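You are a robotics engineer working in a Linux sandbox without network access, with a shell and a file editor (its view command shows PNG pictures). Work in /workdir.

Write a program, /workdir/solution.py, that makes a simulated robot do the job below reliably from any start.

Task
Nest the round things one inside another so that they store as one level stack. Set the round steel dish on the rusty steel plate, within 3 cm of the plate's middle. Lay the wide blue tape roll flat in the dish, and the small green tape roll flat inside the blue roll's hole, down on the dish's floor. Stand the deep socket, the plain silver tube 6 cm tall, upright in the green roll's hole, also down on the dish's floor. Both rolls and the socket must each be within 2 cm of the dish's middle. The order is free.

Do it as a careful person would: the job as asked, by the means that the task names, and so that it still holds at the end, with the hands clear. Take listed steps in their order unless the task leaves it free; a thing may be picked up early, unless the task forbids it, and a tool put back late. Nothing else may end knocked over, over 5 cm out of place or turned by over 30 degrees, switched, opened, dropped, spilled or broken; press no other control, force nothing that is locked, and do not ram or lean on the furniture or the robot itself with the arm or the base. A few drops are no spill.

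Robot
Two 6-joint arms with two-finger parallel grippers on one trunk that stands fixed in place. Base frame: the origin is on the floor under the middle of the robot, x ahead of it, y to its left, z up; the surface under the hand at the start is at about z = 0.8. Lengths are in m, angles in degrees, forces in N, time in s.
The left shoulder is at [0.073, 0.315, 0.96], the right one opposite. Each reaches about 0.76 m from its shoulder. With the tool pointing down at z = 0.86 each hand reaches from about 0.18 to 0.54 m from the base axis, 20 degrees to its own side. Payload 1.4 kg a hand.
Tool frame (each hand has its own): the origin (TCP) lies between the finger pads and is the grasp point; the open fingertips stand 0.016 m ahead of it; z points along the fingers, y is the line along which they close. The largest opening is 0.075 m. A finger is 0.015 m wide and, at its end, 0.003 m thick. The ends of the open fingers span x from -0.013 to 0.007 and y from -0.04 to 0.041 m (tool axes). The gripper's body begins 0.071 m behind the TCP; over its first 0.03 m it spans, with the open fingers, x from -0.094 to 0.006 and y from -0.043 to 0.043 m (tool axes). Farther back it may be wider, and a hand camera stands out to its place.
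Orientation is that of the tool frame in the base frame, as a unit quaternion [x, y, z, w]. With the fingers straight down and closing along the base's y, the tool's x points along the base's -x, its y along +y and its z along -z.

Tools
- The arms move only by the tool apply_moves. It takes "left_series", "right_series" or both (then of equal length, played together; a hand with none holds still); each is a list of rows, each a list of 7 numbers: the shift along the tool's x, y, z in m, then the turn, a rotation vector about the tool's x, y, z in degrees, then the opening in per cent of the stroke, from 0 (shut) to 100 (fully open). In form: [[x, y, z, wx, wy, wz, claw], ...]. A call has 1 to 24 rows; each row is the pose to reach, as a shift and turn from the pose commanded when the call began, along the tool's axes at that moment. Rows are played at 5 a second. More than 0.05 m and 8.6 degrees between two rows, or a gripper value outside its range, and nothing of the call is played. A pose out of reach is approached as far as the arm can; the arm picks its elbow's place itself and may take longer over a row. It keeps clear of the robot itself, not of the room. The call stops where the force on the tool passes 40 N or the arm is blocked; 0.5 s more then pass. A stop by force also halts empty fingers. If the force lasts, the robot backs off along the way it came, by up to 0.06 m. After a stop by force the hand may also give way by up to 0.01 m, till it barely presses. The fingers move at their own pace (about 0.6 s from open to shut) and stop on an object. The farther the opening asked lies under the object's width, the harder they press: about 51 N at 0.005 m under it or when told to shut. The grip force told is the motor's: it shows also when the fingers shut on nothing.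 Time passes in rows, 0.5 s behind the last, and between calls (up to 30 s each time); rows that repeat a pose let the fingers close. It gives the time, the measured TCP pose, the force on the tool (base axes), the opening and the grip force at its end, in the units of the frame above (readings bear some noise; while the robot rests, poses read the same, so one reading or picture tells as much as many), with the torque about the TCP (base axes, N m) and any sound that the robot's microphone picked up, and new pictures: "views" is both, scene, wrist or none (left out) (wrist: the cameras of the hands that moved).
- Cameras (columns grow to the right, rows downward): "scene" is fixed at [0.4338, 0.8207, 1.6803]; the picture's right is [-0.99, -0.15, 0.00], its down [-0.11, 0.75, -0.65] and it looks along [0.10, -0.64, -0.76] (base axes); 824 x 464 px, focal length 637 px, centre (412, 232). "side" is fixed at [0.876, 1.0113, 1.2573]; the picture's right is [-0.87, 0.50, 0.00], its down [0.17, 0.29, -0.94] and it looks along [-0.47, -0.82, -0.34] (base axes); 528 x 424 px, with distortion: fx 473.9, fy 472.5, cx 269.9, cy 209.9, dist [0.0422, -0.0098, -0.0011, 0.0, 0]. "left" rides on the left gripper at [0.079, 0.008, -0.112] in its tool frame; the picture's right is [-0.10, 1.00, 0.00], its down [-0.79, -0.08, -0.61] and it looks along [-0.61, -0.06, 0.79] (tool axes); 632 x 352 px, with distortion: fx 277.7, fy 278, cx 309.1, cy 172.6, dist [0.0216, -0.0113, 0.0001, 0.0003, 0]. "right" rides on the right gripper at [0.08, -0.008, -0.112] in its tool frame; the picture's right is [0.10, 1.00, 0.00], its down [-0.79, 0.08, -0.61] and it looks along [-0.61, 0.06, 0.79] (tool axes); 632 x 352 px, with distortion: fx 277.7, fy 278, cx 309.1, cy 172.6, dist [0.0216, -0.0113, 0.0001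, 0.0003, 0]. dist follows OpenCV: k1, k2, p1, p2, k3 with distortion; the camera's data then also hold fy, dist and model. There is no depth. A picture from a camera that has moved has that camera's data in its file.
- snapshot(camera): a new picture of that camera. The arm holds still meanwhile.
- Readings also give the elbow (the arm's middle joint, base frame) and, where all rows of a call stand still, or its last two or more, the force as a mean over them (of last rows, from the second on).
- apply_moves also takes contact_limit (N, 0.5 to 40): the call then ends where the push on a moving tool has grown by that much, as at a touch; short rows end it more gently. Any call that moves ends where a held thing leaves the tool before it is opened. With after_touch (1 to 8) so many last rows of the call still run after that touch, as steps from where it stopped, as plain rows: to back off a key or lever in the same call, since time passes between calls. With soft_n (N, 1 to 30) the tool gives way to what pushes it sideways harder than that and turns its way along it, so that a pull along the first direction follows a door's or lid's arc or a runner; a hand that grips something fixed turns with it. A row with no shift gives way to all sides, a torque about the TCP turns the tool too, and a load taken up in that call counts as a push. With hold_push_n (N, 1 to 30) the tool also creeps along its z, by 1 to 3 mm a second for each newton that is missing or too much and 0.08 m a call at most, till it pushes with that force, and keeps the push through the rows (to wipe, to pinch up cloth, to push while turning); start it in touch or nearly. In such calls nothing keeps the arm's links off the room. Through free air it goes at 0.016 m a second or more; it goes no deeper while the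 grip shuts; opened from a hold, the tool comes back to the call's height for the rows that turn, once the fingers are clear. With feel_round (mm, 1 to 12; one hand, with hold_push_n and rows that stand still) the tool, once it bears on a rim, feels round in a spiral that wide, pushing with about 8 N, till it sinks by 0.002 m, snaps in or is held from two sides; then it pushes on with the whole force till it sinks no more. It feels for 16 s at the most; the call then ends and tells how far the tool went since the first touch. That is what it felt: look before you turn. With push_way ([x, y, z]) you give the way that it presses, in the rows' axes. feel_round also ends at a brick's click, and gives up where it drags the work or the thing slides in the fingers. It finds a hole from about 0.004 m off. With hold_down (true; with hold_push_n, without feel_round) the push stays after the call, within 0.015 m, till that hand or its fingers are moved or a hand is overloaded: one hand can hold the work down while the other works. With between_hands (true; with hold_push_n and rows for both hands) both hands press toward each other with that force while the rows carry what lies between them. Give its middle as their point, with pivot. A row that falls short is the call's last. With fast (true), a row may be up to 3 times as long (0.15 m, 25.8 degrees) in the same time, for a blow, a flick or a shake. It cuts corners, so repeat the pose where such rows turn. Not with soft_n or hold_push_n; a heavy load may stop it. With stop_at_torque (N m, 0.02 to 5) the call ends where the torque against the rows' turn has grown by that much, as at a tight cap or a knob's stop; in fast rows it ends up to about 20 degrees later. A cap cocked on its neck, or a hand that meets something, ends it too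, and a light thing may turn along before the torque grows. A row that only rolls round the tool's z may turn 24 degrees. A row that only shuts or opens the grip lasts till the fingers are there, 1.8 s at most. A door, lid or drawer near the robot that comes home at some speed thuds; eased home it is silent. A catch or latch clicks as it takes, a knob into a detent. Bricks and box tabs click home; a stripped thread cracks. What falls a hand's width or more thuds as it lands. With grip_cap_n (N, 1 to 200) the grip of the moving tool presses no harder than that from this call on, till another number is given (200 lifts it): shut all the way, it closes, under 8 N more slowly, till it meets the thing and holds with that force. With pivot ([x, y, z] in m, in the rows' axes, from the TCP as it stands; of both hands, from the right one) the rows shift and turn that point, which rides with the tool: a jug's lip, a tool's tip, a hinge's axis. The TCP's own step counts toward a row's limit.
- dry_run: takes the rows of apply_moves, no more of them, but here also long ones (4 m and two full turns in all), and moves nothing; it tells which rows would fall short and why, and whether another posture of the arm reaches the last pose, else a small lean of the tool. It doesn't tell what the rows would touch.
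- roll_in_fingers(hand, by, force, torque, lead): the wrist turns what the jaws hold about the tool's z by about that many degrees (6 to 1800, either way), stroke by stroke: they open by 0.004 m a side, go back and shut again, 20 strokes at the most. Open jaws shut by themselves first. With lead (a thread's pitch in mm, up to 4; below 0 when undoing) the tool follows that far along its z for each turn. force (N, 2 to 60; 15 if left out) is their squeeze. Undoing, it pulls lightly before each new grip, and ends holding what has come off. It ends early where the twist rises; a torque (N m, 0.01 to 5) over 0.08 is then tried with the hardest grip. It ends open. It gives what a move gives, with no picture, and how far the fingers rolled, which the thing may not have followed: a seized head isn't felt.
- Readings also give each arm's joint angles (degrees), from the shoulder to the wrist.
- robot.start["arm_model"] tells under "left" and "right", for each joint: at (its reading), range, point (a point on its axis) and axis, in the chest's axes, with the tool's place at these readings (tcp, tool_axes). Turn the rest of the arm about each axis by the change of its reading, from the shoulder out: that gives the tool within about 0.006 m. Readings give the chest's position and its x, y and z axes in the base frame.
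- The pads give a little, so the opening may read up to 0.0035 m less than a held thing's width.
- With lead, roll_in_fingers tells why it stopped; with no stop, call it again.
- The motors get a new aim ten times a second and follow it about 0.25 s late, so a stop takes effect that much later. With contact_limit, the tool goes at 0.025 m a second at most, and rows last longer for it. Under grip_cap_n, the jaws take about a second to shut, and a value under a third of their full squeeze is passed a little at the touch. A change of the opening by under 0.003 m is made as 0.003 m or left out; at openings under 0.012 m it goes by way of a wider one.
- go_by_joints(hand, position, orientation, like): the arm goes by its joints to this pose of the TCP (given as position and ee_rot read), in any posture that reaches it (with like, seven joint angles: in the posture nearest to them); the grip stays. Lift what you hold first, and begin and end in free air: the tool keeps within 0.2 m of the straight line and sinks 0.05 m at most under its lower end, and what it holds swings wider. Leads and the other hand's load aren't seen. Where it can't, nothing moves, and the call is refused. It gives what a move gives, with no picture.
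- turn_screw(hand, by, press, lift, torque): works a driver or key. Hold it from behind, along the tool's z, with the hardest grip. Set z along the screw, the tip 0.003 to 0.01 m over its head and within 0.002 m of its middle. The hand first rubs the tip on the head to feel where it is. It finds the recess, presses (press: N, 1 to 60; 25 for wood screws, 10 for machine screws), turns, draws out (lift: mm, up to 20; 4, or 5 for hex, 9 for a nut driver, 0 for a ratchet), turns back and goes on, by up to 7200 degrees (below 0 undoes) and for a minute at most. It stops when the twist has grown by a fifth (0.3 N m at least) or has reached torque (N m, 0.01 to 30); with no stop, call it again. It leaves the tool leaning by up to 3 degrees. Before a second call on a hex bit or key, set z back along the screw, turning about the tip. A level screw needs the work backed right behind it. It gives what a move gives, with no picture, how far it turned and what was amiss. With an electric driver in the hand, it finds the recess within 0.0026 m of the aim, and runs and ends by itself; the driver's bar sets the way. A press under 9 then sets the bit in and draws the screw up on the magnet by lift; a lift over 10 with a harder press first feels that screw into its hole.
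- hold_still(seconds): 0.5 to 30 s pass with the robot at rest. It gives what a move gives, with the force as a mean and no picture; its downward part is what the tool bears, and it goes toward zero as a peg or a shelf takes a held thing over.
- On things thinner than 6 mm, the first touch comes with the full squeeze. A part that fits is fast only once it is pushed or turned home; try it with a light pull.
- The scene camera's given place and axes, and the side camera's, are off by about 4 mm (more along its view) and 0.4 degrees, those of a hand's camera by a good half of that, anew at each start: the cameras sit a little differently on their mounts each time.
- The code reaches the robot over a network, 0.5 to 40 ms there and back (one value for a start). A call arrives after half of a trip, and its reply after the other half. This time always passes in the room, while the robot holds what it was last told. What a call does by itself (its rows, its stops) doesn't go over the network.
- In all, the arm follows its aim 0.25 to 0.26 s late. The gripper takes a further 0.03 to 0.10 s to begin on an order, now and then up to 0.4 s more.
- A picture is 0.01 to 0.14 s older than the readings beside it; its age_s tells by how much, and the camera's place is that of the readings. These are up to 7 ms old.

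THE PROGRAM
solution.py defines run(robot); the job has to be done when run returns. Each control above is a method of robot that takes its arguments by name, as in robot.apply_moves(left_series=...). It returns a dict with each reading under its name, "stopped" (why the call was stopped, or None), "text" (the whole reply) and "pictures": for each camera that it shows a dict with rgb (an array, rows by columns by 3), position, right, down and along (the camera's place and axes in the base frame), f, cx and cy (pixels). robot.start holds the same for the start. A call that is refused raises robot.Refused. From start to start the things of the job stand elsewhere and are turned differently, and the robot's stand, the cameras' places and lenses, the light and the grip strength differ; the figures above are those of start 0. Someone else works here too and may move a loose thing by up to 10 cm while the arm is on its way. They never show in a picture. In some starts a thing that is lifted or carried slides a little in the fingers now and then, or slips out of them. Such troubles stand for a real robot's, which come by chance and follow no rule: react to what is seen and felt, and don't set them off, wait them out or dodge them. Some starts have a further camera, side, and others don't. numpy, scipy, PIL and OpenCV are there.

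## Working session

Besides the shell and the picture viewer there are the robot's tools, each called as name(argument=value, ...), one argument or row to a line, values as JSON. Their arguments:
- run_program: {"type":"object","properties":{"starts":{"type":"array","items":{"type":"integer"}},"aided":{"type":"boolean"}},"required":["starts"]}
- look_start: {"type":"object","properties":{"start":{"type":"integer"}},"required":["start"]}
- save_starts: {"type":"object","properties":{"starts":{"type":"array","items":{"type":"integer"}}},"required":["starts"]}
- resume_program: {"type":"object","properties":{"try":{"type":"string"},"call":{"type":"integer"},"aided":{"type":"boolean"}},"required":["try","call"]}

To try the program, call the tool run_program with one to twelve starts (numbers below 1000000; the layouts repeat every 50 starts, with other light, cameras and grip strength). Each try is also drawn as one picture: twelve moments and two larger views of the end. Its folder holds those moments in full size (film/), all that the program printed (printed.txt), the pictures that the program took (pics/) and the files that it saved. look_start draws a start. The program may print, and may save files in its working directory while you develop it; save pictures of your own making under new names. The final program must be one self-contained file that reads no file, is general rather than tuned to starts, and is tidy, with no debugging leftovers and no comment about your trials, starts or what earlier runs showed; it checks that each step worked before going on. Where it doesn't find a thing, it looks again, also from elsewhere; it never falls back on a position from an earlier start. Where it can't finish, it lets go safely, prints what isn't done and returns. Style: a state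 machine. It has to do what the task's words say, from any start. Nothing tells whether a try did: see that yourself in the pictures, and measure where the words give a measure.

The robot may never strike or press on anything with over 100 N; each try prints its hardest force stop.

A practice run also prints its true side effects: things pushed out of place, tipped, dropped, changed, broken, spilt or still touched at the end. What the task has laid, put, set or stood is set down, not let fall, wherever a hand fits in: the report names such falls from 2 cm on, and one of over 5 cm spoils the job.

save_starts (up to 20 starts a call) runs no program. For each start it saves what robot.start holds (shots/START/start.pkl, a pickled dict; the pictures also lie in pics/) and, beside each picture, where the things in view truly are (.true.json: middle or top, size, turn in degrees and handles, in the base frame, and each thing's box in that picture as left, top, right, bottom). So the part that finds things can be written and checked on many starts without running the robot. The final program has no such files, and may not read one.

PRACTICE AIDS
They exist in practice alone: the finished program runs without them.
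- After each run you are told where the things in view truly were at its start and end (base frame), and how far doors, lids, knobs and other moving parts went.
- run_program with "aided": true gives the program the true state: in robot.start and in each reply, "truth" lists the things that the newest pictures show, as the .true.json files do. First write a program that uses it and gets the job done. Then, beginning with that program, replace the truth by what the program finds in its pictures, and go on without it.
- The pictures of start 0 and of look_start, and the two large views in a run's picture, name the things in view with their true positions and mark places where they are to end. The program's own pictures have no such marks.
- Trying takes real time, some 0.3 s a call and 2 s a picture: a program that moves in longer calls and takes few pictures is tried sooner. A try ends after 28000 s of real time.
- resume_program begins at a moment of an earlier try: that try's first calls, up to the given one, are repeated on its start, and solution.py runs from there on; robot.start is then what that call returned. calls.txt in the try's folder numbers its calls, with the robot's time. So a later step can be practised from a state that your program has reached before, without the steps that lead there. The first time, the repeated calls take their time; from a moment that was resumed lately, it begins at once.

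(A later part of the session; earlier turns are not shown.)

```bash
cd /workdir && cat src/a_geo.py src/c_arm.py
```

```text
"""Nests a steel dish, two tape rolls and a deep socket on a rusty plate.

Each hand first calibrates its pose readings against the grain of the table.
A state machine then takes one thing at a time through find, grasp, place and
check, in the order dish, green roll, blue roll, socket. Things are measured by
fitting their outlines to the pictures, on the table as well as in the fingers.

Poses are 4 x 4 matrices in the base frame, lengths are in metres and angles in
degrees. The origin of a thing is the middle of its underside.
"""
import itertools
from dataclasses import dataclass, replace
from enum import Enum, auto

import cv2
import numpy as np
from scipy.spatial.transform import Rotation

TABLE = 0.8
UP = np.array([0.0, 0.0, 1.0])


# ---------------------------------------------------------------- poses

def shift(x, y=None, z=None):
    offset = np.asarray(x) if y is None else np.stack(np.broadcast_arrays(x, y, z), -1)
    pose = np.tile(np.eye(4), offset.shape[:-1] + (1, 1))
    pose[..., :3, 3] = offset
    return pose


def turn(axis, degrees):
    c, s = np.cos(np.radians(degrees)), np.sin(np.radians(degrees))
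    i, j = {"x": (1, 2), "y": (2, 0), "z": (0, 1)}[axis]
    pose = np.tile(np.eye(4), np.shape(degrees) + (1, 1))
    pose[..., i, i], pose[..., i, j], pose[..., j, i], pose[..., j, j] = c, -s, s, c
    return pose


def inverse(pose):
    return np.linalg.inv(pose)


def carry(pose, points):
    """Points moved by a pose, or by each pose of a stack."""
    offset = pose[:3, 3] if pose.ndim == 2 else pose[..., None, :3, 3]
    return np.asarray(points) @ np.swapaxes(pose[..., :3, :3], -1, -2) + offset


def nudge(step, about=np.zeros(3)):
    """The motion by step (a shift and a rotation vector) about a point."""
    pose = shift(about + step[:3])
    pose[:3, :3] = Rotation.from_rotvec(step[3:], degrees=True).as_matrix()
    return pose @ shift(-about)


def difference(pose, origin):
    """The step that takes origin to pose, in base axes."""
    rotation = Rotation.from_matrix(pose[:3, :3] @ origin[:3, :3].T)
    return np.r_[pose[:3, 3] - origin[:3, 3], rotation.as_rotvec(degrees=True)]


def raised(pose, height):
    return shift(0, 0, height) @ pose


def aimed(heading, tilt, roll=0.0):
    """A tool's orientation: fingers down, then tilted forward along the heading."""
    return turn("z", heading) @ turn("y", 180 - tilt) @ turn("z", roll)


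def slope(pose):
    return np.degrees(np.arccos(min(1.0, abs(pose[2, 2]))))


def fallen(pose):
    return slope(pose) > 60


def apart(a, b):
    return np.linalg.norm(a[:2, 3] - b[:2, 3])


def unit(vectors):
    return vectors / (np.linalg.norm(vectors, axis=-1, keepdims=True) + 1e-12)


def grid(*axes):
    """All combinations of some values, as one flat array for each axis."""
    return [axis.ravel() for axis in np.meshgrid(*axes)]


# ---------------------------------------------------------------- shapes

@dataclass
class Edge:
    """Points on an outline, with its direction and the way out of the thing."""
    points: np.ndarray
    along: np.ndarray
    outward: np.ndarray
    channel: str
    weight: float    # low for an edge that is often not to be seen


def circle(radius, z, channel, count, sense=1, keep=None, weight=1.0):
    angles = np.linspace(0, 2 * np.pi, count, endpoint=False)
    radial = np.c_[np.cos(angles), np.sin(angles), np.zeros(count)]
    if keep:
        radial = radial[keep(radial)]
    return Edge(radial * radius + z * UP, np.cross(UP, radial), sense * radial, channel, weight)


def line(start, end, outward, channel, count, weight=1.0):
    start, end = np.asarray(start, float), np.asarray(end, float)
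    points = start + np.linspace(0.06, 0.94, count)[:, None] * (end - start)
    return Edge(points, np.tile(unit(end - start), (count, 1)), np.tile(outward, (count, 1)), channel, weight)


def clip_rays(points, eye, axis, low, high):
    """The span of each ray from a point (0) to the eye (1) that lies in a slab."""
    run = eye[axis] - points[..., axis]
    run = np.where(np.abs(run) < 1e-9, 1e-9, run)
    a, b = (low - points[..., axis]) / run, (high - points[..., axis]) / run
    return np.maximum(np.minimum(a, b), 0), np.minimum(np.maximum(a, b), 1)


@dataclass(frozen=True)
class Round:
    """An upright tube."""
    name: str
    outer: float
    inner: float
    height: float

    @property
    def reach(self):
        return self.outer + 0.02

    def distance(self, points):
        gaps = np.stack([np.hypot(points[..., 0], points[..., 1]) - self.outer,
                         np.abs(points[..., 2] - self.height / 2) - self.height / 2])
        return np.linalg.norm(np.maximum(gaps, 0), axis=0) + np.minimum(gaps.max(0), 0)

    def hides(self, points, eye, grow):
        first, last = clip_rays(points, eye, 2, -grow, self.height + grow)
        start, run = points[..., :2], eye[:2] - points[..., :2]
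        nearest = np.clip(-(start * run).sum(-1) / ((run * run).sum(-1) + 1e-12), first, last)
        least, *ends = (np.linalg.norm(start + t[..., None] * run, axis=-1) for t in (nearest, first, last))
        return (first < last) & (least < self.outer + grow) & (np.maximum(*ends) > self.inner - grow)

    def skin(self):
        return np.vstack([circle(self.outer, z, "", 16).points for z in (0, self.height)])


@dataclass(frozen=True)
class Roll(Round):
    core: float
    colour: str

    def outline(self, eye):
        face = self.height if eye[2] > self.height / 2 else 0.0
        return [circle(self.core, face, self.colour, 56, sense=-1),
                circle(self.outer, face, self.colour, 72, keep=lambda n: n @ eye < self.outer),
                circle(self.outer, self.height - face, self.colour, 36, keep=lambda n: n @ eye > 1.1 * self.outer)]


@dataclass(frozen=True)
class Dish(Round):
    floor: float
    floor_radius: float

    def hides(self, points, eye, grow):
        base = Round("", (self.outer + self.floor_radius) / 2, -1.0, self.floor - 0.004)
        return super().hides(points, eye, grow) | base.hides(points, eye, grow)

    def outline(self, eye):
        return [circle(self.outer - 0.0006, self.height, "any", 96),
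                circle(self.floor_radius, self.floor, "any", 48, weight=0.3)]


class Socket(Round):
    """Its flanks mirror what lies behind them; its bright top round the dark bore is what shows best."""

    def outline(self, eye):
        edges = [circle(self.outer, self.height, "any", 32), circle(self.outer, 0.0, "any", 24, weight=0.5)]
        if eye[2] - self.height > 0.3 * np.linalg.norm(eye[:2]):
            edges.append(circle(self.inner, self.height, "dark", 32))
        spread = np.arccos(min(1.0, self.outer / np.linalg.norm(eye[:2])))
        for angle in np.arctan2(eye[1], eye[0]) + np.array([-spread, spread]):
            radial = np.array([np.cos(angle), np.sin(angle), 0])
            edges.append(line(radial * self.outer, radial * self.outer + self.height * UP, radial, "any", 20, 0.3))
        return edges


@dataclass(frozen=True)
class Block:
    name: str
    length: float
    width: float
    height: float

    @property
    def reach(self):
        return np.hypot(self.length, self.width) / 2

    def bounds(self):
        return np.array([[-self.length, -self.width, 0], [self.length, self.width, 2 * self.height]]) / 2

    def distance(self, points):
        low, high = self.bounds()
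        gaps = np.maximum(low - points, points - high)
        return np.linalg.norm(np.maximum(gaps, 0), axis=-1) + np.minimum(gaps.max(-1), 0)

    def hides(self, points, eye, grow):
        low, high = self.bounds()
        spans = np.array([clip_rays(points, eye, k, low[k] - grow, high[k] + grow) for k in range(3)])
        return spans[:, 0].max(0) < spans[:, 1].min(0)

    def outline(self, eye):
        corners = np.array([[1, 1, 0], [-1, 1, 0], [-1, -1, 0], [1, -1, 0]]) * (self.bounds()[1] - 0.0006)
        edges = []
        for a, b in zip(corners, np.roll(corners, -1, axis=0)):
            outward = unit(a + b)
            level = 0 if (eye - a) @ outward > 0 else self.height
            edges.append(line(a + level * UP, b + level * UP, outward, "any", 28))
        return edges


PLATE = Block("rusty plate", 0.17, 0.11, 0.012)
DISH = Dish("steel dish", 0.075, 0.072, 0.042, floor=0.014, floor_radius=0.063)
BLUE = Roll("blue roll", 0.056, 0.038, 0.025, core=0.041, colour="blue")
GREEN = Roll("green roll", 0.031, 0.0175, 0.019, core=0.0205, colour="green")
SOCKET = Socket("socket", 0.0125, 0.0095, 0.06)
CARTON = Block("cardboard box", 0.38, 0.315, 0.21)
CLUTTER = Block("tall things in the box", 0.25, 0.315, 0.36)
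PLANK = Block("plank", 0.21, 0.9, 0.04)
BENCH = Block("bench", 1.0, 3.0, TABLE)
STAND = Block("robot's stand", 0.4, 1.0, 0.93)
PAIL = Round("red pail", 0.155, 0.0, 0.37)

TOPPLE = turn("y", 90) @ shift(0, 0, -SOCKET.height / 2)    # the socket on its side, from its middle
END_OVER_END = shift(0, 0, SOCKET.height) @ turn("x", 180)


class Fingers:
    """The gripper's fingers at an opening, in the tool frame."""
    height = 0.0

    def __init__(self, width):
        self.width = width

    def edges(self, side):
        """The outer and the inner edge of a finger as its camera sees them, tip first."""
        thickness = np.array([0.0034, 0.0053, 0.0073, 0.0127, 0.0236])
        outer = np.c_[[0.0057] * 5, side * (self.width / 2 + thickness), [0.0132, 0.0027, -0.0093, -0.0233, -0.0493]]
        inner = np.c_[[-0.0076, -0.0145, -0.0256, -0.0394], [side * (self.width / 2 + 0.0005)] * 4,
                      [0.0137, 0.0067, -0.0093, -0.0313]]
        return outer, inner

    def outline(self, eye):
        return [line(a, b, [0, side * sense, 0], "dark", 10) for side in (-1, 1)
                for edge, sense in zip(self.edges(side), (1, -1)) for a, b in zip(edge, edge[1:])]

    def hides(self, points, eye, grow):
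        return np.zeros(len(points), bool)

    def balls(self):
        """Rows of x, y, z and a radius that stand for the whole hand, with a margin where it is bulky."""
        rows = [(0.089, 0, -0.12, 0.022), (0.05, 0, -0.122, 0.016), (-0.106, 0, -0.175, 0.05),
                (-0.044, 0, -0.12, 0.04), (-0.044, 0, -0.167, 0.045)]
        for side in (-1, 1):
            outer, inner = self.edges(side)
            rows += [(0.006, side * (self.width / 2 + 0.003), 0.016, 0)]
            rows += [(*point, 0) for point in np.vstack([outer, inner])]
            rows += [(x, side * (self.width / 2 + 0.024), -0.068, 0.02) for x in (-0.008, -0.044, -0.08)]
        return np.array(rows)


# ---------------------------------------------------------------- the arms

LOWEST = np.array([-148, -88, 2, -88, 2, -118])
HIGHEST = np.array([173, 118, 175, 88, 178, 118])
HOME = np.array([0, 26.8, 93.2, 59.7, 90, 0])            # the posture in which the tool's place reads true
FRICTION = np.array([0.2, 0.75, 0.6, 0.4, 0.35, 0.3])    # by which each joint trails its aim
LEARNING = 0.6                                           # the part of a miss that is put down to sag
DROOP = np.array([0, 0.3, 0, 0.5, 0, 0])                 # of each joint, with its link held out level
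PLAY = 0.12                                              # of each joint, from one move to the next
ERROR_SPREAD = np.array([0.35, 0.25, 0.25, 2.5, 2, 2.5] + [0.001] * 3 + [0.25] * 3)
STROKE = 0.075
CAMERA = np.array([0.08, 0.0, -0.112])
UPPER_ARM = Round("upper arm", 0.043, 0.0, 0.314)


class Setback(Exception):
    """A step that did not go as planned."""


class Linkage:
    """The kinematics of one arm and the errors of its readings. All of it works on stacks."""

    def __init__(self, side):
        self.sign = 1 if side == "right" else -1
        self.base = np.array([0.06, -0.3 * self.sign, 0.96])
        self.mount = np.eye(4)    # the fingers' place as the camera sees it
        self.assume(np.zeros(12))

    def assume(self, errors):
        """Takes on the joints' offsets and the shift and turn of the hand."""
        self.bias, self.wrist = errors[:6], nudge(errors[6:])
        self.origin = shift(self.forward(HOME)[:3, 3] - self.forward(HOME + self.offsets(HOME))[:3, 3])

    def offsets(self, joints):
        return self.bias + DROOP * np.sin(np.radians(np.cumsum(joints * [0, 1, 1, 1, 0, 0], -1)))

    def frames(self, joints):
        q = np.moveaxis(joints, -1, 0)
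        return list(itertools.accumulate([
            shift(self.base) @ turn("z", self.sign * q[0]),
            shift(0.02, 0, 0) @ turn("y", q[1]),
            shift(0, 0, 0.264) @ turn("y", q[2]),
            shift(-0.06, 0, 0.245) @ turn("y", q[3]),
            shift(0, 0, 0.0738) @ turn("x", self.sign * (q[4] - 90)),
            turn("z", self.sign * q[5]) @ shift(0.0438, 0, 0.1667)], np.matmul))

    def forward(self, joints):
        return self.frames(joints)[-1]

    def backward(self, poses):
        """The joints at which poses are read; the elbow is straight where they are out of reach."""
        x, y, z = np.moveaxis((poses @ shift(-0.0438, 0, -0.1667))[..., :3, 3] - self.base, -1, 0)
        heading = np.arctan2(y, x)
        axes = turn("z", -np.degrees(heading)) @ poses
        pitch = np.arctan2(axes[..., 0, 2], axes[..., 2, 2]) % (2 * np.pi)
        yaw = np.arcsin(np.clip(-axes[..., 1, 2], -1, 1))
        roll = np.arctan2(axes[..., 1, 0], axes[..., 1, 1])
        out, up = np.hypot(x, y) - 0.02 - 0.0738 * np.sin(pitch), z - 0.0738 * np.cos(pitch)
        upper, lower = 0.264, np.hypot(0.245, 0.06)
        bend = np.arccos(np.clip((out ** 2 + up ** 2 - upper ** 2 - lower ** 2) / (2 * upper * lower), -1, 1))
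        shoulder = np.arctan2(out, up) - np.arctan2(lower * np.sin(bend), upper + lower * np.cos(bend))
        elbow = bend + np.arctan2(0.06, 0.245)
        return np.degrees(np.stack([self.sign * heading, shoulder, elbow, pitch - shoulder - elbow,
                                    np.pi / 2 + self.sign * yaw, self.sign * roll], -1))

    def tool_at(self, joints):
        return self.origin @ self.forward(joints + self.offsets(joints)) @ self.wrist

    def joints_for(self, tools):
        joints = self.backward(inverse(self.origin) @ tools @ inverse(self.wrist))
        return joints - self.offsets(joints)

    def correction(self, joints, play=0.0):
        """The motion that takes the camera from where it is read to where it is."""
        return self.tool_at(joints + play) @ inverse(self.forward(joints) @ self.mount)

    def heading(self, point):
        return np.degrees(np.arctan2(point[1] - self.base[1], point[0] - self.base[0]))

    @staticmethod
    def strain(joints):
        """The cost of a posture: infinite at the joints' limits and with the elbow straight."""
        room = np.minimum(np.minimum(joints - LOWEST, HIGHEST - joints).min(-1), (joints[..., 2] - 18) / 2)
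        cost = ((joints[..., 4] - 90) / 35) ** 2 + (joints[..., 5] / 80) ** 2 + 12 / np.maximum(room, 1)
        return np.where(room > 3, cost, np.inf)

    def calibrate(self, postures, eyes, matches):
        """Finds the errors with which all views agree on the places of marks on the bench."""
        which = np.vstack([np.tile(key, (len(pairs), 1)) for key, pairs in matches.items()])
        rays = np.vstack(list(matches.values())) - eyes[which]
        spread = 0.003 * np.linalg.norm(rays, axis=-1).mean(1, keepdims=True)
        undo = inverse(self.correction(postures))

        def gaps(state):
            self.assume(state[:12] * ERROR_SPREAD)
            moves = self.correction(postures, PLAY * state[12:].reshape(-1, 6)) @ undo
            eye = carry(moves, eyes[:, None])[which, 0]
            ray = (moves[which, :3, :3] @ rays[..., None])[..., 0]
            spots = eye + ray * (TABLE - eye[..., 2:]) / ray[..., 2:]
            return ((spots[:, 0, :2] - spots[:, 1, :2]) / spread).ravel()

        state = np.zeros(12 + postures.size)
        for scale in (60, 20, 8, 4, 3):
            offsets = gaps(state)
            slopes = np.array([(offsets - gaps(state + delta)) * 1e3 for delta in 1e-3 * np.eye(len(state))]).T
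            state += refine(slopes, offsets, state, (scale, scale))
        self.assume(state[:12] * ERROR_SPREAD)


class Arm(Linkage):
    """An arm on the robot. It leads each joint by its friction and learns the sag under a load."""

    def __init__(self, robot, side):
        super().__init__(side)
        self.robot, self.side = robot, side
        self.read(robot.start)
        self.aim = self.joints
        self.sag = np.zeros(6)
        self.opening = self.width
        self.load = None    # the held shape and its pose in the tool frame

    def read(self, reply):
        self.width = reply[self.side + "_width"]
        joints = np.delete(np.array(reply[self.side + "_joint angles"], float), 2)
        places = self.forward(joints + np.vstack([np.zeros(6), 0.1 * np.eye(6)]))[:, :3, 3]
        slopes = (places[1:] - places[0]).T / 0.1
        miss = reply[self.side + "_position"] - places[0]
        self.joints = joints + slopes.T @ np.linalg.solve(slopes @ slopes.T + 1e-6 * np.eye(3), miss)

    @property
    def tool(self):
        return self.tool_at(self.joints)

    def held(self):
        return [(self.load[0], self.tool @ self.load[1])] if self.load else []

    def picture(self):
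        return self.robot.snapshot(camera=self.side)["pictures"][self.side]

    def view(self, picture=None, joints=None):
        """The corrected view of the hand's camera: a new one, or that of an earlier picture."""
        if picture is None:
            picture, joints = self.picture(), self.joints
        view = View(picture, self.correction(joints))
        view.mask_hand(self.tool_at(joints), self.width)
        return view

    def find_fingers(self, pictures):
        """Measures where the fingers stand before the camera, from pictures with different backgrounds."""
        mean = np.mean([picture["rgb"] for picture in pictures], axis=0)
        view = View(dict(pictures[-1], rgb=mean), inverse(self.forward(self.joints)))
        found = fit(Fingers(self.width), np.eye(4), view, [], np.diag([0.002] * 3 + [0.2] * 3), (16, 12, 8, 5, 3, 2))
        if found.share > 0.5:
            self.mount = found.pose

    def gaps(self, joints, solids, opening=None):
        """The gap from the hand to the upper arm, and from the hand, its load and the forearm to each solid."""
        def gap(shape, pose, centres, radii):
            return (shape.distance(carry(inverse(pose), centres)) - radii).min(-1)

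        balls = Fingers(self.opening if opening is None else opening).balls()
        if self.load:
            balls = np.vstack([balls, np.pad(carry(self.load[1], self.load[0].skin()), ((0, 0), (0, 1)))])
        _, shoulder, elbow, wrist, *_ = self.frames(joints)
        hand = carry(self.tool_at(joints), balls[:, :3]), balls[:, 3]
        forearm = np.linspace(elbow[..., :3, 3], wrist[..., :3, 3], 5, axis=-2), 0.055
        return np.array([gap(UPPER_ARM, shoulder @ shift(0, 0, -0.05), *hand),
                         *(np.minimum(gap(*solid, *hand), gap(*solid, *forearm)) for solid in solids)])

    def clearance(self, joints, solids, opening=None):
        return self.gaps(joints, solids, opening).min(0)

    def play(self, aims):
        moves = inverse(self.forward(self.aim)) @ self.forward(np.array(aims))
        turns = Rotation.from_matrix(moves[:, :3, :3]).as_rotvec(degrees=True)
        rows = np.c_[moves[:, :3, 3], turns, np.full(len(moves), np.clip(100 * self.opening / STROKE, 0, 100))]
        reply = self.robot.apply_moves(**{self.side + "_series": rows.tolist()})
        self.read(reply)
        self.aim = aims[-1]
        if reply["stopped"]:
            self.aim = self.joints
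            raise Setback(f"the {self.side} arm stopped: {reply['stopped']}")

    def anchor(self):
        """Gives the arm an absolute aim where it stands, so that the relative rows start from a known pose."""
        pose = self.forward(self.joints)
        reply = self.robot.go_by_joints(hand=self.side, position=pose[:3, 3].tolist(),
                                        orientation=Rotation.from_matrix(pose[:3, :3]).as_quat().tolist(),
                                        like=np.insert(self.joints, 2, 0).tolist())
        self.aim, self.sag = self.joints, np.zeros(6)
        self.read(reply)

    def grip(self, opening):
        self.opening = opening
        self.play([self.aim] * 3)

    def relax(self):
        """Aims at where the arm stands, so that it does not spring when the fingers open."""
        self.sag = np.zeros(6)
        self.play([(self.aim + self.joints) / 2, self.joints, self.joints])

    def follow(self, postures, step=0.03, free=True):
        """Goes through postures, easing in and out. In free air it learns the sag from where it ends."""
        corners = np.vstack([self.joints, postures])
        path = np.vstack([np.linspace(a, b, 8, endpoint=False) for a, b in zip(corners, corners[1:])] + [corners[-1]])
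        places = self.forward(path)[:, :3, 3]
        turned = np.diff(np.c_[path[:, 0], path[:, 1:4].sum(1), path[:, 4:]], axis=0)
        rows = np.maximum(np.linalg.norm(np.diff(places, axis=0), axis=1) / step, np.linalg.norm(turned, axis=1) / 5)
        rows = np.r_[0, np.cumsum(rows + 1e-9)]
        calls = int(np.ceil(1.5 * rows[-1] / 22))
        for call in range(calls):
            time = np.linspace(0, 1, int(np.ceil(1.5 * rows[-1] / calls)) + 2)[1:]
            marks = (call + time * time * (3 - 2 * time)) * rows[-1] / calls
            goals = np.array([np.interp(marks, rows, column) for column in path.T]).T
            aims, last, way, lead = [], self.joints, np.zeros(6), self.aim - self.joints
            for goal in [*goals, goals[-1]]:
                moving = np.abs(goal - last) > np.where(way == np.sign(goal - last), 0, 0.15)
                way, last = np.where(moving, np.sign(goal - last), way), np.where(moving, goal, last)
                earlier, lead = lead, np.where(way != 0, self.sag + FRICTION * way, lead)
                aims.append(last + (earlier + lead) / 2)
            self.play(aims)
            if np.abs(last - self.joints).max() > 7:
                self.anchor()
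                raise Setback(f"the {self.side} arm is held back")
            if free:
                self.sag = np.clip(self.sag + LEARNING * (way != 0) * (last - self.joints), -3, 3)

    def miss(self, tool, weights=(1, 1, 1)):
        return np.linalg.norm((self.tool[:3, 3] - tool[:3, 3]) * weights)

    def glide(self, tool, step=0.012, free=True):
        """Takes the tool along a straight line."""
        start = self.tool
        way = difference(tool, start)
        postures = self.joints_for(np.array([nudge(way * part, start[:3, 3]) @ start for part in (0.25, 0.5, 0.75, 1)]))
        self.follow(np.clip(postures, LOWEST + [1, 1, 15, 1, 1, 1], HIGHEST - 1), step, free)

    def settle(self, tool, within=0.0015, weights=(1, 1, 0.5)):
        for _ in range(5):
            if self.miss(tool, weights) > within:
                self.glide(tool)

    def travel(self, goal, solids):
        """Goes to a posture by the shortest clear way, lifted and drawn in as need be; tells whether there is one."""
        ends = np.array([self.joints, goal])
        tools = self.tool_at(ends)
        inward = unit((self.base - tools[:, :3, 3]) * [1, 1, 0])
        least = self.gaps(ends, solids)[:, None] - 0.004
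        routes = [(0.0, ends)]
        for level, *pulls in itertools.product(tools[:, 2, 3].min() + np.array([0, 0.02, 0.04, 0.07, 0.11, 0.16, 0.22, 0.3]),
                                               *[(0, 0.05, 0.1, 0.17, 0.25)] * 2):
            steps = inward * np.array(pulls)[:, None] + np.maximum(level - tools[:, 2:3, 3], 0) * UP
            vias = np.clip(self.joints_for(shift(steps) @ tools), LOWEST + 4, HIGHEST - 4)
            if (vias[:, 2] > 22).all() and (np.abs(vias[:, 0] - ends[:, 0]) < 25).all():
                routes.append((np.linalg.norm(steps * [1, 1, 2], axis=1).sum() + 0.01, np.vstack([ends[0], vias, goal])))
        for _, route in sorted(routes, key=lambda entry: entry[0]):
            path = np.vstack([np.linspace(a, b, 2 + int(np.abs(b - a).max() / 1.5)) for a, b in zip(route, route[1:])])
            beyond = np.linalg.norm(self.tool_at(path)[:, None, :3, 3] - tools[:, :3, 3], axis=-1)
            if (self.gaps(path, solids) > np.minimum((least + 0.1 * beyond).min(-1), 0.015)).all():
                self.follow(route[1:], 0.022 if self.load else 0.03)
                return True
        return False
```

```bash
cd /workdir && cat src/b_vision.py src/d_plan.py
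```

```text
# ---------------------------------------------------------------- pictures

class View:
    """A picture, its camera and the pixels that the hand leaves free."""

    def __init__(self, picture, correction=np.eye(4)):
        self.picture = picture
        pose = shift(picture["position"])
        pose[:3, :3] = Rotation.from_matrix(np.c_[picture["right"], picture["down"], picture["along"]]).as_matrix()
        self.pose = correction @ pose
        self.rgb = cv2.GaussianBlur(picture["rgb"].astype(np.float32), (0, 0), 0.7)
        self.free = np.zeros(self.rgb.shape[:2], np.float32)
        self.free[3:-3, 3:-3] = 1
        self.channels = {}

    @property
    def eye(self):
        return self.pose[:3, 3]

    def project(self, points):
        local = (points - self.eye) @ self.pose[:3, :3]
        x, y = np.moveaxis(np.clip(local[..., :2] / np.maximum(local[..., 2:], 1e-4), -1.6, 1.6), -1, 0)
        k1, k2, p1, p2, k3 = self.picture.get("dist", np.zeros(5))
        r2 = np.minimum(x * x + y * y, 2.5)
        gain = 1 + r2 * (k1 + r2 * (k2 + r2 * k3))
        x, y = x * gain + 2 * p1 * x * y + p2 * (r2 + 2 * x * x), y * gain + 2 * p2 * x * y + p1 * (r2 + 2 * y * y)
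        f, fy = self.picture["f"], self.picture.get("fy", self.picture["f"])
        pixels = np.stack([f * x + self.picture["cx"], fy * y + self.picture["cy"]], -1)
        return np.where(local[..., 2:] > 0.01, pixels, -100.0)

    def mask_hand(self, tool, width):
        parts = [np.array([[0.007, y, z] for y in (-0.08, 0.08) for z in (-0.06, -0.1)])]
        for side in (-1, 1):
            outer, inner = Fingers(width).edges(side)
            parts += [np.vstack([outer[k:k + 2], inner[k:k + 2]]) for k in range(4)]
            parts.append(np.vstack([outer[4], inner[3], outer[4] - 0.015 * UP, [-0.09, side * width / 2, -0.06]]))
        hand = np.zeros(self.free.shape, np.uint8)
        for part in parts:
            cv2.fillConvexPoly(hand, cv2.convexHull(self.project(carry(tool, part)).astype(np.int32)), 1)
        self.free[cv2.dilate(hand, np.ones((9, 9), np.uint8)) > 0] = 0

    def channel(self, name):
        if name not in self.channels:
            r, g, b = np.moveaxis(self.rgb, -1, 0)
            total = r + g + b + 40
            self.channels[name] = {
                "blue": lambda: (b - r) / 60,
                "green": lambda: (g - r) / 30,
                "warm": lambda: (r - b) / total,
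                "dim": lambda: -0.5 * np.log(total),
                "dark": lambda: -3 * total / cv2.GaussianBlur(total, (0, 0), 6),
                "any": lambda: np.dstack([-self.channel("dark") / 1.5, 8 * self.channel("warm")]),
                "is blue": lambda: np.clip(10 * (b - np.maximum(r, g)) / total - 0.4, 0, 1),
                "is green": lambda: np.clip(12 * (g - np.maximum(r, b)) / total - 0.1, 0, 1),
                "is red": lambda: np.clip(6 * (r - 2 * g + b) / total - 0.9, 0, 1),
                "is rust": lambda: np.clip(14 * (r - 2 * g + b) / total - 0.7, 0, 1),
                "is grey": lambda: np.clip(1 - 5 * np.abs(self.channel("warm")), 0, 1),
            }[name]()
        return self.channels[name]

    def sample(self, image, pixels):
        grid = pixels.astype(np.float32).reshape(len(pixels), -1, 2)
        values = cv2.remap(image, grid, None, cv2.INTER_LINEAR)
        return values.reshape(pixels.shape[:-1] + image.shape[2:])

    def sees(self, points, solids, grow=0.002):
        if not len(points):
            return np.zeros(0, bool)
        visible = self.sample(self.free, self.project(points)) > 0.99
        for shape, pose in solids:
            back = inverse(pose)
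            visible &= ~shape.hides(carry(back, points), carry(back, self.eye), grow)
        return visible


class Plan:
    """A view redrawn as seen from straight above, for things at one height."""

    def __init__(self, view, area, z, step, solids):
        (x0, x1), (y0, y1) = area
        x, y = np.meshgrid(np.arange(x0, x1, step), np.arange(y0, y1, step))
        self.view, self.step = view, step
        self.points = np.dstack([x, y, np.full_like(x, z)])
        self.pixels = view.project(self.points)
        self.seen = (view.sees(self.points, solids) & (view.eye[2] > z + 0.02)).astype(np.float32)

    def image(self, channel):
        return self.view.sample(self.view.channel(channel), self.pixels)

    def offsets(self, reach, heading=0):
        """A stencil's coordinates, along and across a heading."""
        ticks = self.step * np.arange(-int(reach / self.step), int(reach / self.step) + 1)
        return np.tensordot(turn("z", -heading)[:2, :2], np.meshgrid(ticks, ticks), 1)

    def mean(self, image, stencil, least=0.35):
        """The mean under the stencil at each place; low where too little of it is seen."""
        def total(values):
            return cv2.filter2D(values.astype(np.float32), -1, kernel, borderType=cv2.BORDER_CONSTANT)
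        kernel = (stencil / np.abs(stencil).sum()).astype(np.float32)
        summed = total(image * self.seen)
        kernel = np.abs(kernel)
        return summed / np.maximum(total(self.seen), least)

    def ring(self, channel, inner, outer):
        radius = np.hypot(*self.offsets(outer))
        return self.mean(self.image(channel), (radius >= inner) & (radius <= outer))

    def edge(self, normals, stencil):
        """How well edges with these normals (as angles) lie under the stencil."""
        image = cv2.GaussianBlur(self.image("any"), (0, 0), 1)
        gx, gy = (cv2.Sobel(image, -1, *order, scale=0.125) for order in ((1, 0), (0, 1)))
        power = (gx * gx + gy * gy).sum(-1) + 0.01
        straight, slanted = (gx * gx - gy * gy).sum(-1) / power, 2 * (gx * gy).sum(-1) / power
        parts = ((straight, stencil * np.cos(2 * normals)), (slanted, stencil * np.sin(2 * normals)))
        return sum(self.mean(image, part, 0.6) * np.abs(part).sum() for image, part in parts) / stencil.sum()

    def round_edge(self, radius):
        x, y = self.offsets(radius + 2 * self.step)
        return self.edge(np.arctan2(y, x), np.abs(np.hypot(x, y) - radius) < self.step)

    def oblong(self, length, width, heading):
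        """Stencils of an oblong: its inside, its border, the border's normals and its surroundings."""
        u, v = np.abs(self.offsets(np.hypot(length, width) / 2 + 0.015, heading))
        gap = np.maximum(u - length / 2, v - width / 2)
        normals = np.radians(heading + 90 * (v - width / 2 > u - length / 2))
        return gap < 0, np.abs(gap) < self.step, normals, (gap > 0.003) & (gap < 0.015)

    def oblongs(self, length, width, image):
        """How well an oblong with more of the image than round it fits at each place, and at what heading."""
        scores = []
        for heading in range(0, 180, 6):
            inside, border, normals, around = self.oblong(length, width, heading)
            scores.append(self.edge(normals, border) + self.mean(image, inside, 0.01) - self.mean(image, around, 0.01))
        return np.max(scores, 0), 6 * np.argmax(scores, 0)

    def peaks(self, score, least, count=2):
        score = score.copy()
        for _ in range(count):
            index = np.unravel_index(score.argmax(), score.shape)
            if score[index] < least:
                return
            yield float(score[index]), index
            score[np.linalg.norm(self.points - self.points[index], axis=-1) < 0.03] = -1


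# ---------------------------------------------------------------- fitting outlines

SLIDING = np.diag([0.03, 0.03, 0, 0, 0, 10])
RESTING = np.diag([0.03, 0.03, 0.002, 0.8, 0.8, 10])
SEATED = np.diag([0.004, 0.004, 0.0007, 0.5, 0.5, 5])
LOOSE = np.diag([0.008, 0.008, 0.008, 10, 10, 5])


@dataclass
class Fit:
    pose: np.ndarray
    share: float    # of the visible outline that lies on edges of the picture
    shown: float    # of the outline that is visible
    strayed: float  # from the guess, in units of the spread


def find_edges(view, pixels, normals, channel, span):
    """The offset along each normal to the best edge, and whether there is one."""
    steps = np.arange(-span - 1, span + 1.1, 0.5)
    across = normals[:, ::-1] * [1, -1]
    spots = pixels[:, None] + steps[:, None] * normals[:, None]
    profile = sum(view.sample(view.channel(channel), spots + k * across[:, None]) for k in (-1.2, 0, 1.2)) / 3
    drop = profile[:, :-2] - profile[:, 2:]
    strength = np.linalg.norm(drop, axis=-1) if drop.ndim == 3 else drop
    left, middle, right = strength[:, :-2], strength[:, 1:-1], strength[:, 2:]
    valid = (middle >= left) & (middle > right) & (middle > 0.1)
    valid &= view.sample(view.free, spots[:, 2:-2]) > 0.99
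    if channel in ("blue", "green"):
        valid &= view.sample(view.channel("is " + channel), spots[:, 2:-2] - 2 * normals[:, None]) > 0.01
    merit = valid * np.sqrt(np.abs(middle)) * np.exp(-0.5 * (steps[2:-2] / (0.8 * span)) ** 2)
    best = np.arange(len(pixels)), merit.argmax(1)
    fine = 0.25 * (right - left)[best] / np.maximum((2 * middle - left - right)[best], 1e-6)
    return steps[2:-2][best[1]] + np.clip(fine, -0.25, 0.25), valid[best]


def refine(slopes, offsets, state, scales):
    """The change of a state (in units of its spread) that best explains offsets with outliers among them."""
    change = np.zeros(len(state))
    for scale in scales:
        weight = 0.5 / (1 + ((offsets - slopes @ change) / scale) ** 2) ** 2
        change = np.linalg.solve(slopes.T @ (slopes * weight[:, None]) + np.eye(len(state)),
                                 slopes.T @ (weight * offsets) - state)
    return change


def fit(shape, guess, view, solids, spread, spans=(12, 8, 5, 3, 3, 2), about=None, start=np.zeros(6)):
    """Moves a shape from the guess, by about spread at most, till its outline matches the view."""
    middle = carry(guess, [0, 0, shape.height / 2]) if about is None else about
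    state, share, shown = start.copy(), 0.0, 0.0
    for span in spans:
        pose = nudge(spread @ state, middle) @ guess
        probes = np.array([nudge(spread @ (state + delta), middle) @ guess for delta in 1e-3 * np.eye(6)])
        slopes, offsets, matched, visible, total = [np.zeros((0, 6))], [np.zeros(0)], 0, 0, 0
        for edge in shape.outline(carry(inverse(pose), view.eye)):
            points = carry(pose, edge.points)
            keep = view.sees(points, solids) & view.sees(points, [(shape, pose)], -0.001)
            visible, total = visible + edge.weight * keep.sum(), total + edge.weight * len(keep)
            if keep.any():
                local = edge.points[keep]
                pixels, ahead, outside = (view.project(carry(pose, local + 1e-4 * way))
                                          for way in (0, edge.along[keep], edge.outward[keep]))
                normals = unit(ahead - pixels)[:, ::-1] * [1, -1]
                normals *= np.where(((outside - pixels) * normals).sum(1) < 0, -1, 1)[:, None]
                offset, found = find_edges(view, pixels, normals, edge.channel, span)
                moved = ((view.project(carry(probes, local)) - pixels) * normals).sum(-1)
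                slopes.append(1e3 * moved.T[found])
                offsets.append(offset[found])
                matched += edge.weight * (np.abs(offset[found]) < 1.3).sum()
        slopes, offsets = np.vstack(slopes), np.concatenate(offsets)
        share, shown = matched / max(visible, 16), visible / total
        state += refine(slopes, offsets, state, span * np.array([0.7, 0.5, 0.35, 0.35]))
    return Fit(nudge(spread @ state, middle) @ guess, share, shown, np.abs(state).max())


def fit_resting(shape, guess, view, solids):
    """Slides a shape onto its outline, and only then lets it rise or lean a little."""
    slid = fit(shape, guess, view, solids, SLIDING, (12, 8, 5))
    return fit(shape, slid.pose, view, solids, RESTING, (3, 3, 2))


def fit_widely(shape, guess, view, solids, spread, about=None):
    """The best of fits that begin all round the guess and end within three times the spread of it."""
    best = Fit(guess, 0.0, 0.0, 0.0)
    for start in [np.zeros(6), *np.random.default_rng(0).normal(size=(14, 6))]:
        if best.share < 0.85:
            found = fit(shape, guess, view, solids, spread, (16, 12, 9, 7, 5, 3, 3, 2), about, start)
            best = max(best, found, key=lambda entry: (entry.strayed < 3) * entry.share * entry.shown ** 0.3)
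    return best


# ---------------------------------------------------------------- searching

def propose(shape, view, area, base, solids):
    """Likely poses, with their scores, of a shape that rests level at the height base."""
    step = 0.001 if shape is SOCKET else 0.002
    plan = Plan(view, area, base + shape.height, step, solids)
    if not plan.seen.any():
        return []
    headings = np.zeros(plan.seen.shape)
    if shape is PLATE:
        score, headings = plan.oblongs(PLATE.length, PLATE.width, plan.image("dim") + plan.image("is grey"))
        score *= np.minimum(3 * plan.ring("is rust", 0, 0.04), 1)
    elif shape is DISH:
        grey = plan.ring("is grey", 0, 0.068) - plan.ring("is grey", 0.078, 0.092)
        score = plan.round_edge(DISH.outer - 0.001) + grey
    elif shape is SOCKET:
        score = (plan.round_edge(SOCKET.outer) + plan.round_edge(SOCKET.inner)) * plan.ring("is grey", 0, 0.012)
    else:
        colour = "is " + shape.colour
        score = plan.ring(colour, shape.core, shape.outer) - plan.ring(colour, 0, shape.inner)
    return [(value, shift(*plan.points[index][:2], base) @ turn("z", headings[index]))
            for value, index in plan.peaks(score, 0.3)]


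def propose_fallen(view, area, solids):
    """Likely poses, either way round, of the socket lying on the bench: grey, with wood on all four sides."""
    plan = Plan(view, area, TABLE + 1.75 * SOCKET.outer, 0.002, solids)
    if not plan.seen.any():
        return []
    wood = plan.image("warm") / np.median(plan.image("warm")[plan.seen > 0])
    inside = [(along, 0, 0.009, 0.007) for along in (-0.019, 0, 0.019)]
    around = [(0, 0.018, 0.028, 0.006), (0, -0.018, 0.028, 0.006), (0.039, 0, 0.007, 0.012), (-0.039, 0, 0.007, 0.012)]
    scores = []
    for heading in range(0, 180, 5):
        u, v = plan.offsets(0.05, heading)
        means = [[plan.mean(np.clip(image, 0, 1), (np.abs(u - a) < c) & (np.abs(v - b) < d), least) for a, b, c, d in patches]
                 for image, patches, least in ((1 - np.abs(wood), inside, 0.7), (wood, around, 0.3))]
        scores.append(sum(np.min(part, 0) + np.mean(part, 0) for part in means) / 2 - 1)
    return [shift(*plan.points[index][:2], TABLE + SOCKET.outer) @ turn("z", 5 * np.argmax(scores, 0)[index]) @ TOPPLE
            for _, index in plan.peaks(np.max(scores, 0), 0.28, 3)]


def facing(pose, eye):
    """How squarely the socket's top end faces an eye, from -1 to 1."""
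    return unit(carry(inverse(pose), eye) - SOCKET.height / 2 * UP)[2]


def shows_bore(view, pose):
    """Whether the top end of the fallen socket is dark, as its open end is. The closed one mirrors the bench."""
    end = carry(pose, np.vstack([circle(radius, SOCKET.height, "", 12).points for radius in (0.003, 0.006, 0.009)]))
    wood = circle(0.05, TABLE, "", 48).points + end.mean(0) * [1, 1, 0]
    end, wood = (view.sample(view.rgb, view.project(points)).sum(-1) for points in (end, wood))
    return np.percentile(end, 15) < 0.42 * np.median(wood)


def find_carton(views):
    """The pose of the cardboard box, from its light rim round a dark inside."""
    area = (0.3, 1.3), (-0.6, 0.5)
    plans = [Plan(view, area, TABLE + CARTON.height, 0.003, []) for view in views]
    best = 0.0, None
    for heading in range(-12, 13, 3):
        score = 0
        for plan in plans:
            _, rim, normals, _ = plan.oblong(CARTON.length - 0.006, CARTON.width - 0.006, heading)
            _, within, _, _ = plan.oblong(CARTON.length - 0.03, CARTON.width - 0.03, heading)
            lit = 2 * plan.image("dim") + plan.image("is grey")
            size = (len(rim) - len(within)) // 2
            contrast = np.pad(within, size) / within.sum() - rim / rim.sum()
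            score = score + plan.edge(normals, rim) + plan.mean(lit - np.median(lit[plan.seen > 0]), contrast, 0.6)
        for value, index in plans[0].peaks(score, best[0], 1):
            best = value, shift(*plans[0].points[index][:2], TABLE) @ turn("z", heading)
    return best[1]


def find_pail(views, solids):
    """The pose of the red pail, from red just inside its silhouette and none just outside."""
    x, y = np.meshgrid(np.arange(0.4, 1.0, 0.008), np.arange(-0.8, 0.8, 0.008))
    feet = np.c_[x.ravel(), y.ravel(), np.full(x.size, TABLE)]
    feet = feet[np.min([shape.distance(carry(inverse(pose), feet)) for shape, pose in solids], 0) > 0.12]
    score = np.zeros(len(feet))
    for view in views:
        toward = (view.eye - feet) * [1, 1, 0]
        heading = np.arctan2(toward[:, 1], toward[:, 0])
        flank = np.arccos(np.minimum(0.135 / np.linalg.norm(toward, axis=1), 1))
        for height, part in [(0, part) for part in np.linspace(-0.8, 0.8, 13)] + list(itertools.product(
                np.linspace(0.02, 0.34, 9), (-1, 1))):
            radial = np.c_[np.cos(heading + part * flank), np.sin(heading + part * flank), 0 * flank]
            for gap in (0.008, 0.02):
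                inside, outside = (feet + height * UP + (0.125 + 0.06 * height + way) * radial for way in (-gap, gap))
                red = [view.sample(view.channel("is red"), view.project(points)) for points in (inside, outside)]
                score += view.sees(inside, solids) * view.sees(outside, solids) * (red[0] - red[1])
    return shift(feet[score.argmax()])


# ---------------------------------------------------------------- the grain of the bench

def grain(view, solids):
    """Marks in the wood: their places on the bench, as this view has them, and their descriptors."""
    x, y, _ = view.eye + view.pose[:3, 2] * min(0.3, (view.eye[2] - TABLE) / max(0.1, -view.pose[2, 2]))
    plan = Plan(view, ((x - 0.3, x + 0.25), (y - 0.3, y + 0.3)), TABLE, 0.0008, [])
    image = cv2.createCLAHE(3, (8, 8)).apply(view.sample(view.picture["rgb"][..., 1].copy(), plan.pixels))
    marks, descriptors = cv2.SIFT_create(2500, contrastThreshold=0.01, edgeThreshold=15).detectAndCompute(
        image, plan.seen.astype(np.uint8))
    if len(marks) < 12:
        return np.zeros((0, 3)), None
    places = plan.points[0, 0] + plan.step * np.array([(*mark.pt, 0) for mark in marks])
    clear = view.sees(places, solids, 0.02)
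    return places[clear], descriptors[clear]


def match(first, second):
    """The places that two views give to a sample of the marks that both show."""
    (here, words), (there, others) = first, second
    if min(len(here), len(there)) >= 12:
        pairs = np.array([(here[best.queryIdx], there[best.trainIdx])
                          for best, rival in cv2.BFMatcher().knnMatch(words, others, 2)
                          if best.distance < 0.8 * rival.distance]).reshape(-1, 2, 3)
        pairs = pairs[np.linalg.norm(pairs[:, 0] - pairs[:, 1], axis=1) < 0.05]
        if len(pairs) >= 12:
            _, agree = cv2.findHomography(pairs[:, 0, :2].copy(), pairs[:, 1, :2].copy(), cv2.RANSAC, 0.0012)
            if agree is not None and agree.sum() >= 12:
                return np.random.default_rng(0).permutation(pairs[agree[:, 0] > 0])[:16]
    return np.zeros((0, 2, 3))


# ---------------------------------------------------------------- ways to hold things

HOVER = 0.045
PAD = np.array([-0.003, 0.0, 0.007])    # the middle of a finger's pad, in the tool frame


@dataclass
class Grasp:
    tool: np.ndarray    # in the thing's frame
    width: float        # of what the fingers close on
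    opening: float      # on the way in
    release: float      # on letting go
    cost: float
    exit: np.ndarray    # from the grasp to the pose above it, in base axes


def pinch(point, tilt, lean=0.0):
    return shift(point) @ turn("x", lean) @ aimed(0, tilt) @ shift(-PAD)


def edgewise(tool, way):
    """The part of a way along which the fingers can pass what is between them."""
    return way - tool[:3, 1] * (tool[:3, 1] @ way)


def grasps(shape):
    """The dish and the blue roll are taken by their wall, the others across their width."""
    tilts = range(5, 51, 5)
    if shape is DISH:
        ways = [(pinch((0, side * 0.07, 0.032), tilt, -side * 16), 0.002, 0.032, 0.016, tilt)
                for tilt in tilts for side in (-1, 1)]
    elif shape is BLUE:
        ways = [(pinch((0, side * 0.047, 0.02), tilt), 0.018, 0.04, 0.023, tilt) for tilt in tilts for side in (-1, 1)]
    elif shape is GREEN:
        ways = [(pinch((0, 0, 0.0135 + 0.00007 * tilt), tilt), 0.062, STROKE, STROKE, tilt) for tilt in tilts[:8]]
    else:
        ways = [(pinch((0, 0, 0.043), tilt), 0.025, 0.05, 0.04, tilt) for tilt in range(15, 66, 5)]
    return [Grasp(*way, ((tilt - 10) / 20) ** 2, HOVER * UP) for *way, tilt in ways]


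def rim_grasps(socket):
    """Nearly level grasps of the end of the socket that stands out over the box's rim."""
    ways = []
    for tilt in range(58, 91, 4):
        tip = 0.016 * np.cos(np.radians(tilt)) + 0.006 * np.sin(np.radians(tilt))
        tool = shift(0, 0, TABLE + CARTON.height + 0.003 - socket[2, 3] + tip) @ aimed(0, tilt) @ shift(0, 0, -0.007)
        ways.append(Grasp(tool, 0.025, 0.044, 0.044, ((tilt - 66) / 12) ** 2, np.array([-0.02, 0, 0.06])))
    return ways


def side_grasps():
    """Grasps of the fallen socket. The steep ones serve to stand it up, the others to lay it somewhere handier."""
    return [Grasp(pinch((-np.copysign(0.003, tilt), 0, 0.04), tilt), 0.025, 0.044, 0.04, 0.0, HOVER * UP)
            for tilt in (-130, -110, -90, -75, -60, -50, -40, -30, 40, 50, 58, 66, 74, 82, 90, 105, 120, 135)]


def cheapest(arm, tools, way, solids, opening, tries=8):
    """The cost and index of the best of some tool poses that is clear, as is the pose way from it."""
    joints = arm.joints_for(np.stack([tools, shift(way) @ tools], 1))
    costs = arm.strain(joints).max(1)
    order = [k for k in np.argsort(costs)[:tries] if np.isfinite(costs[k])]
    if not order:
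        return np.inf, None
    room = arm.clearance(joints[order], solids, opening).min(1)
    costs = np.where(room > 0.001, costs[order] + 0.02 / (np.abs(room) + 0.004), np.inf)
    return costs.min(), order[costs.argmin()]


def best_turn(arm, pose, grasp, way, solids):
    """The cost of the best turn about a thing's axis at which a grasp can be had, and that turn."""
    turns = turn("z", np.arange(0, 360, 5))
    cost, index = cheapest(arm, pose @ turns @ grasp.tool, way, solids, grasp.opening, 14)
    return cost, turns[index or 0]


def viewpoints(point, orientation, distance):
    """Tool poses from which the camera has a point in the part of its picture before the fingers."""
    sight = np.array([-np.sin(np.radians(27)), 0, np.cos(np.radians(27))])
    return shift(point) @ orientation @ shift(-CAMERA - np.multiply.outer(distance, sight))
```

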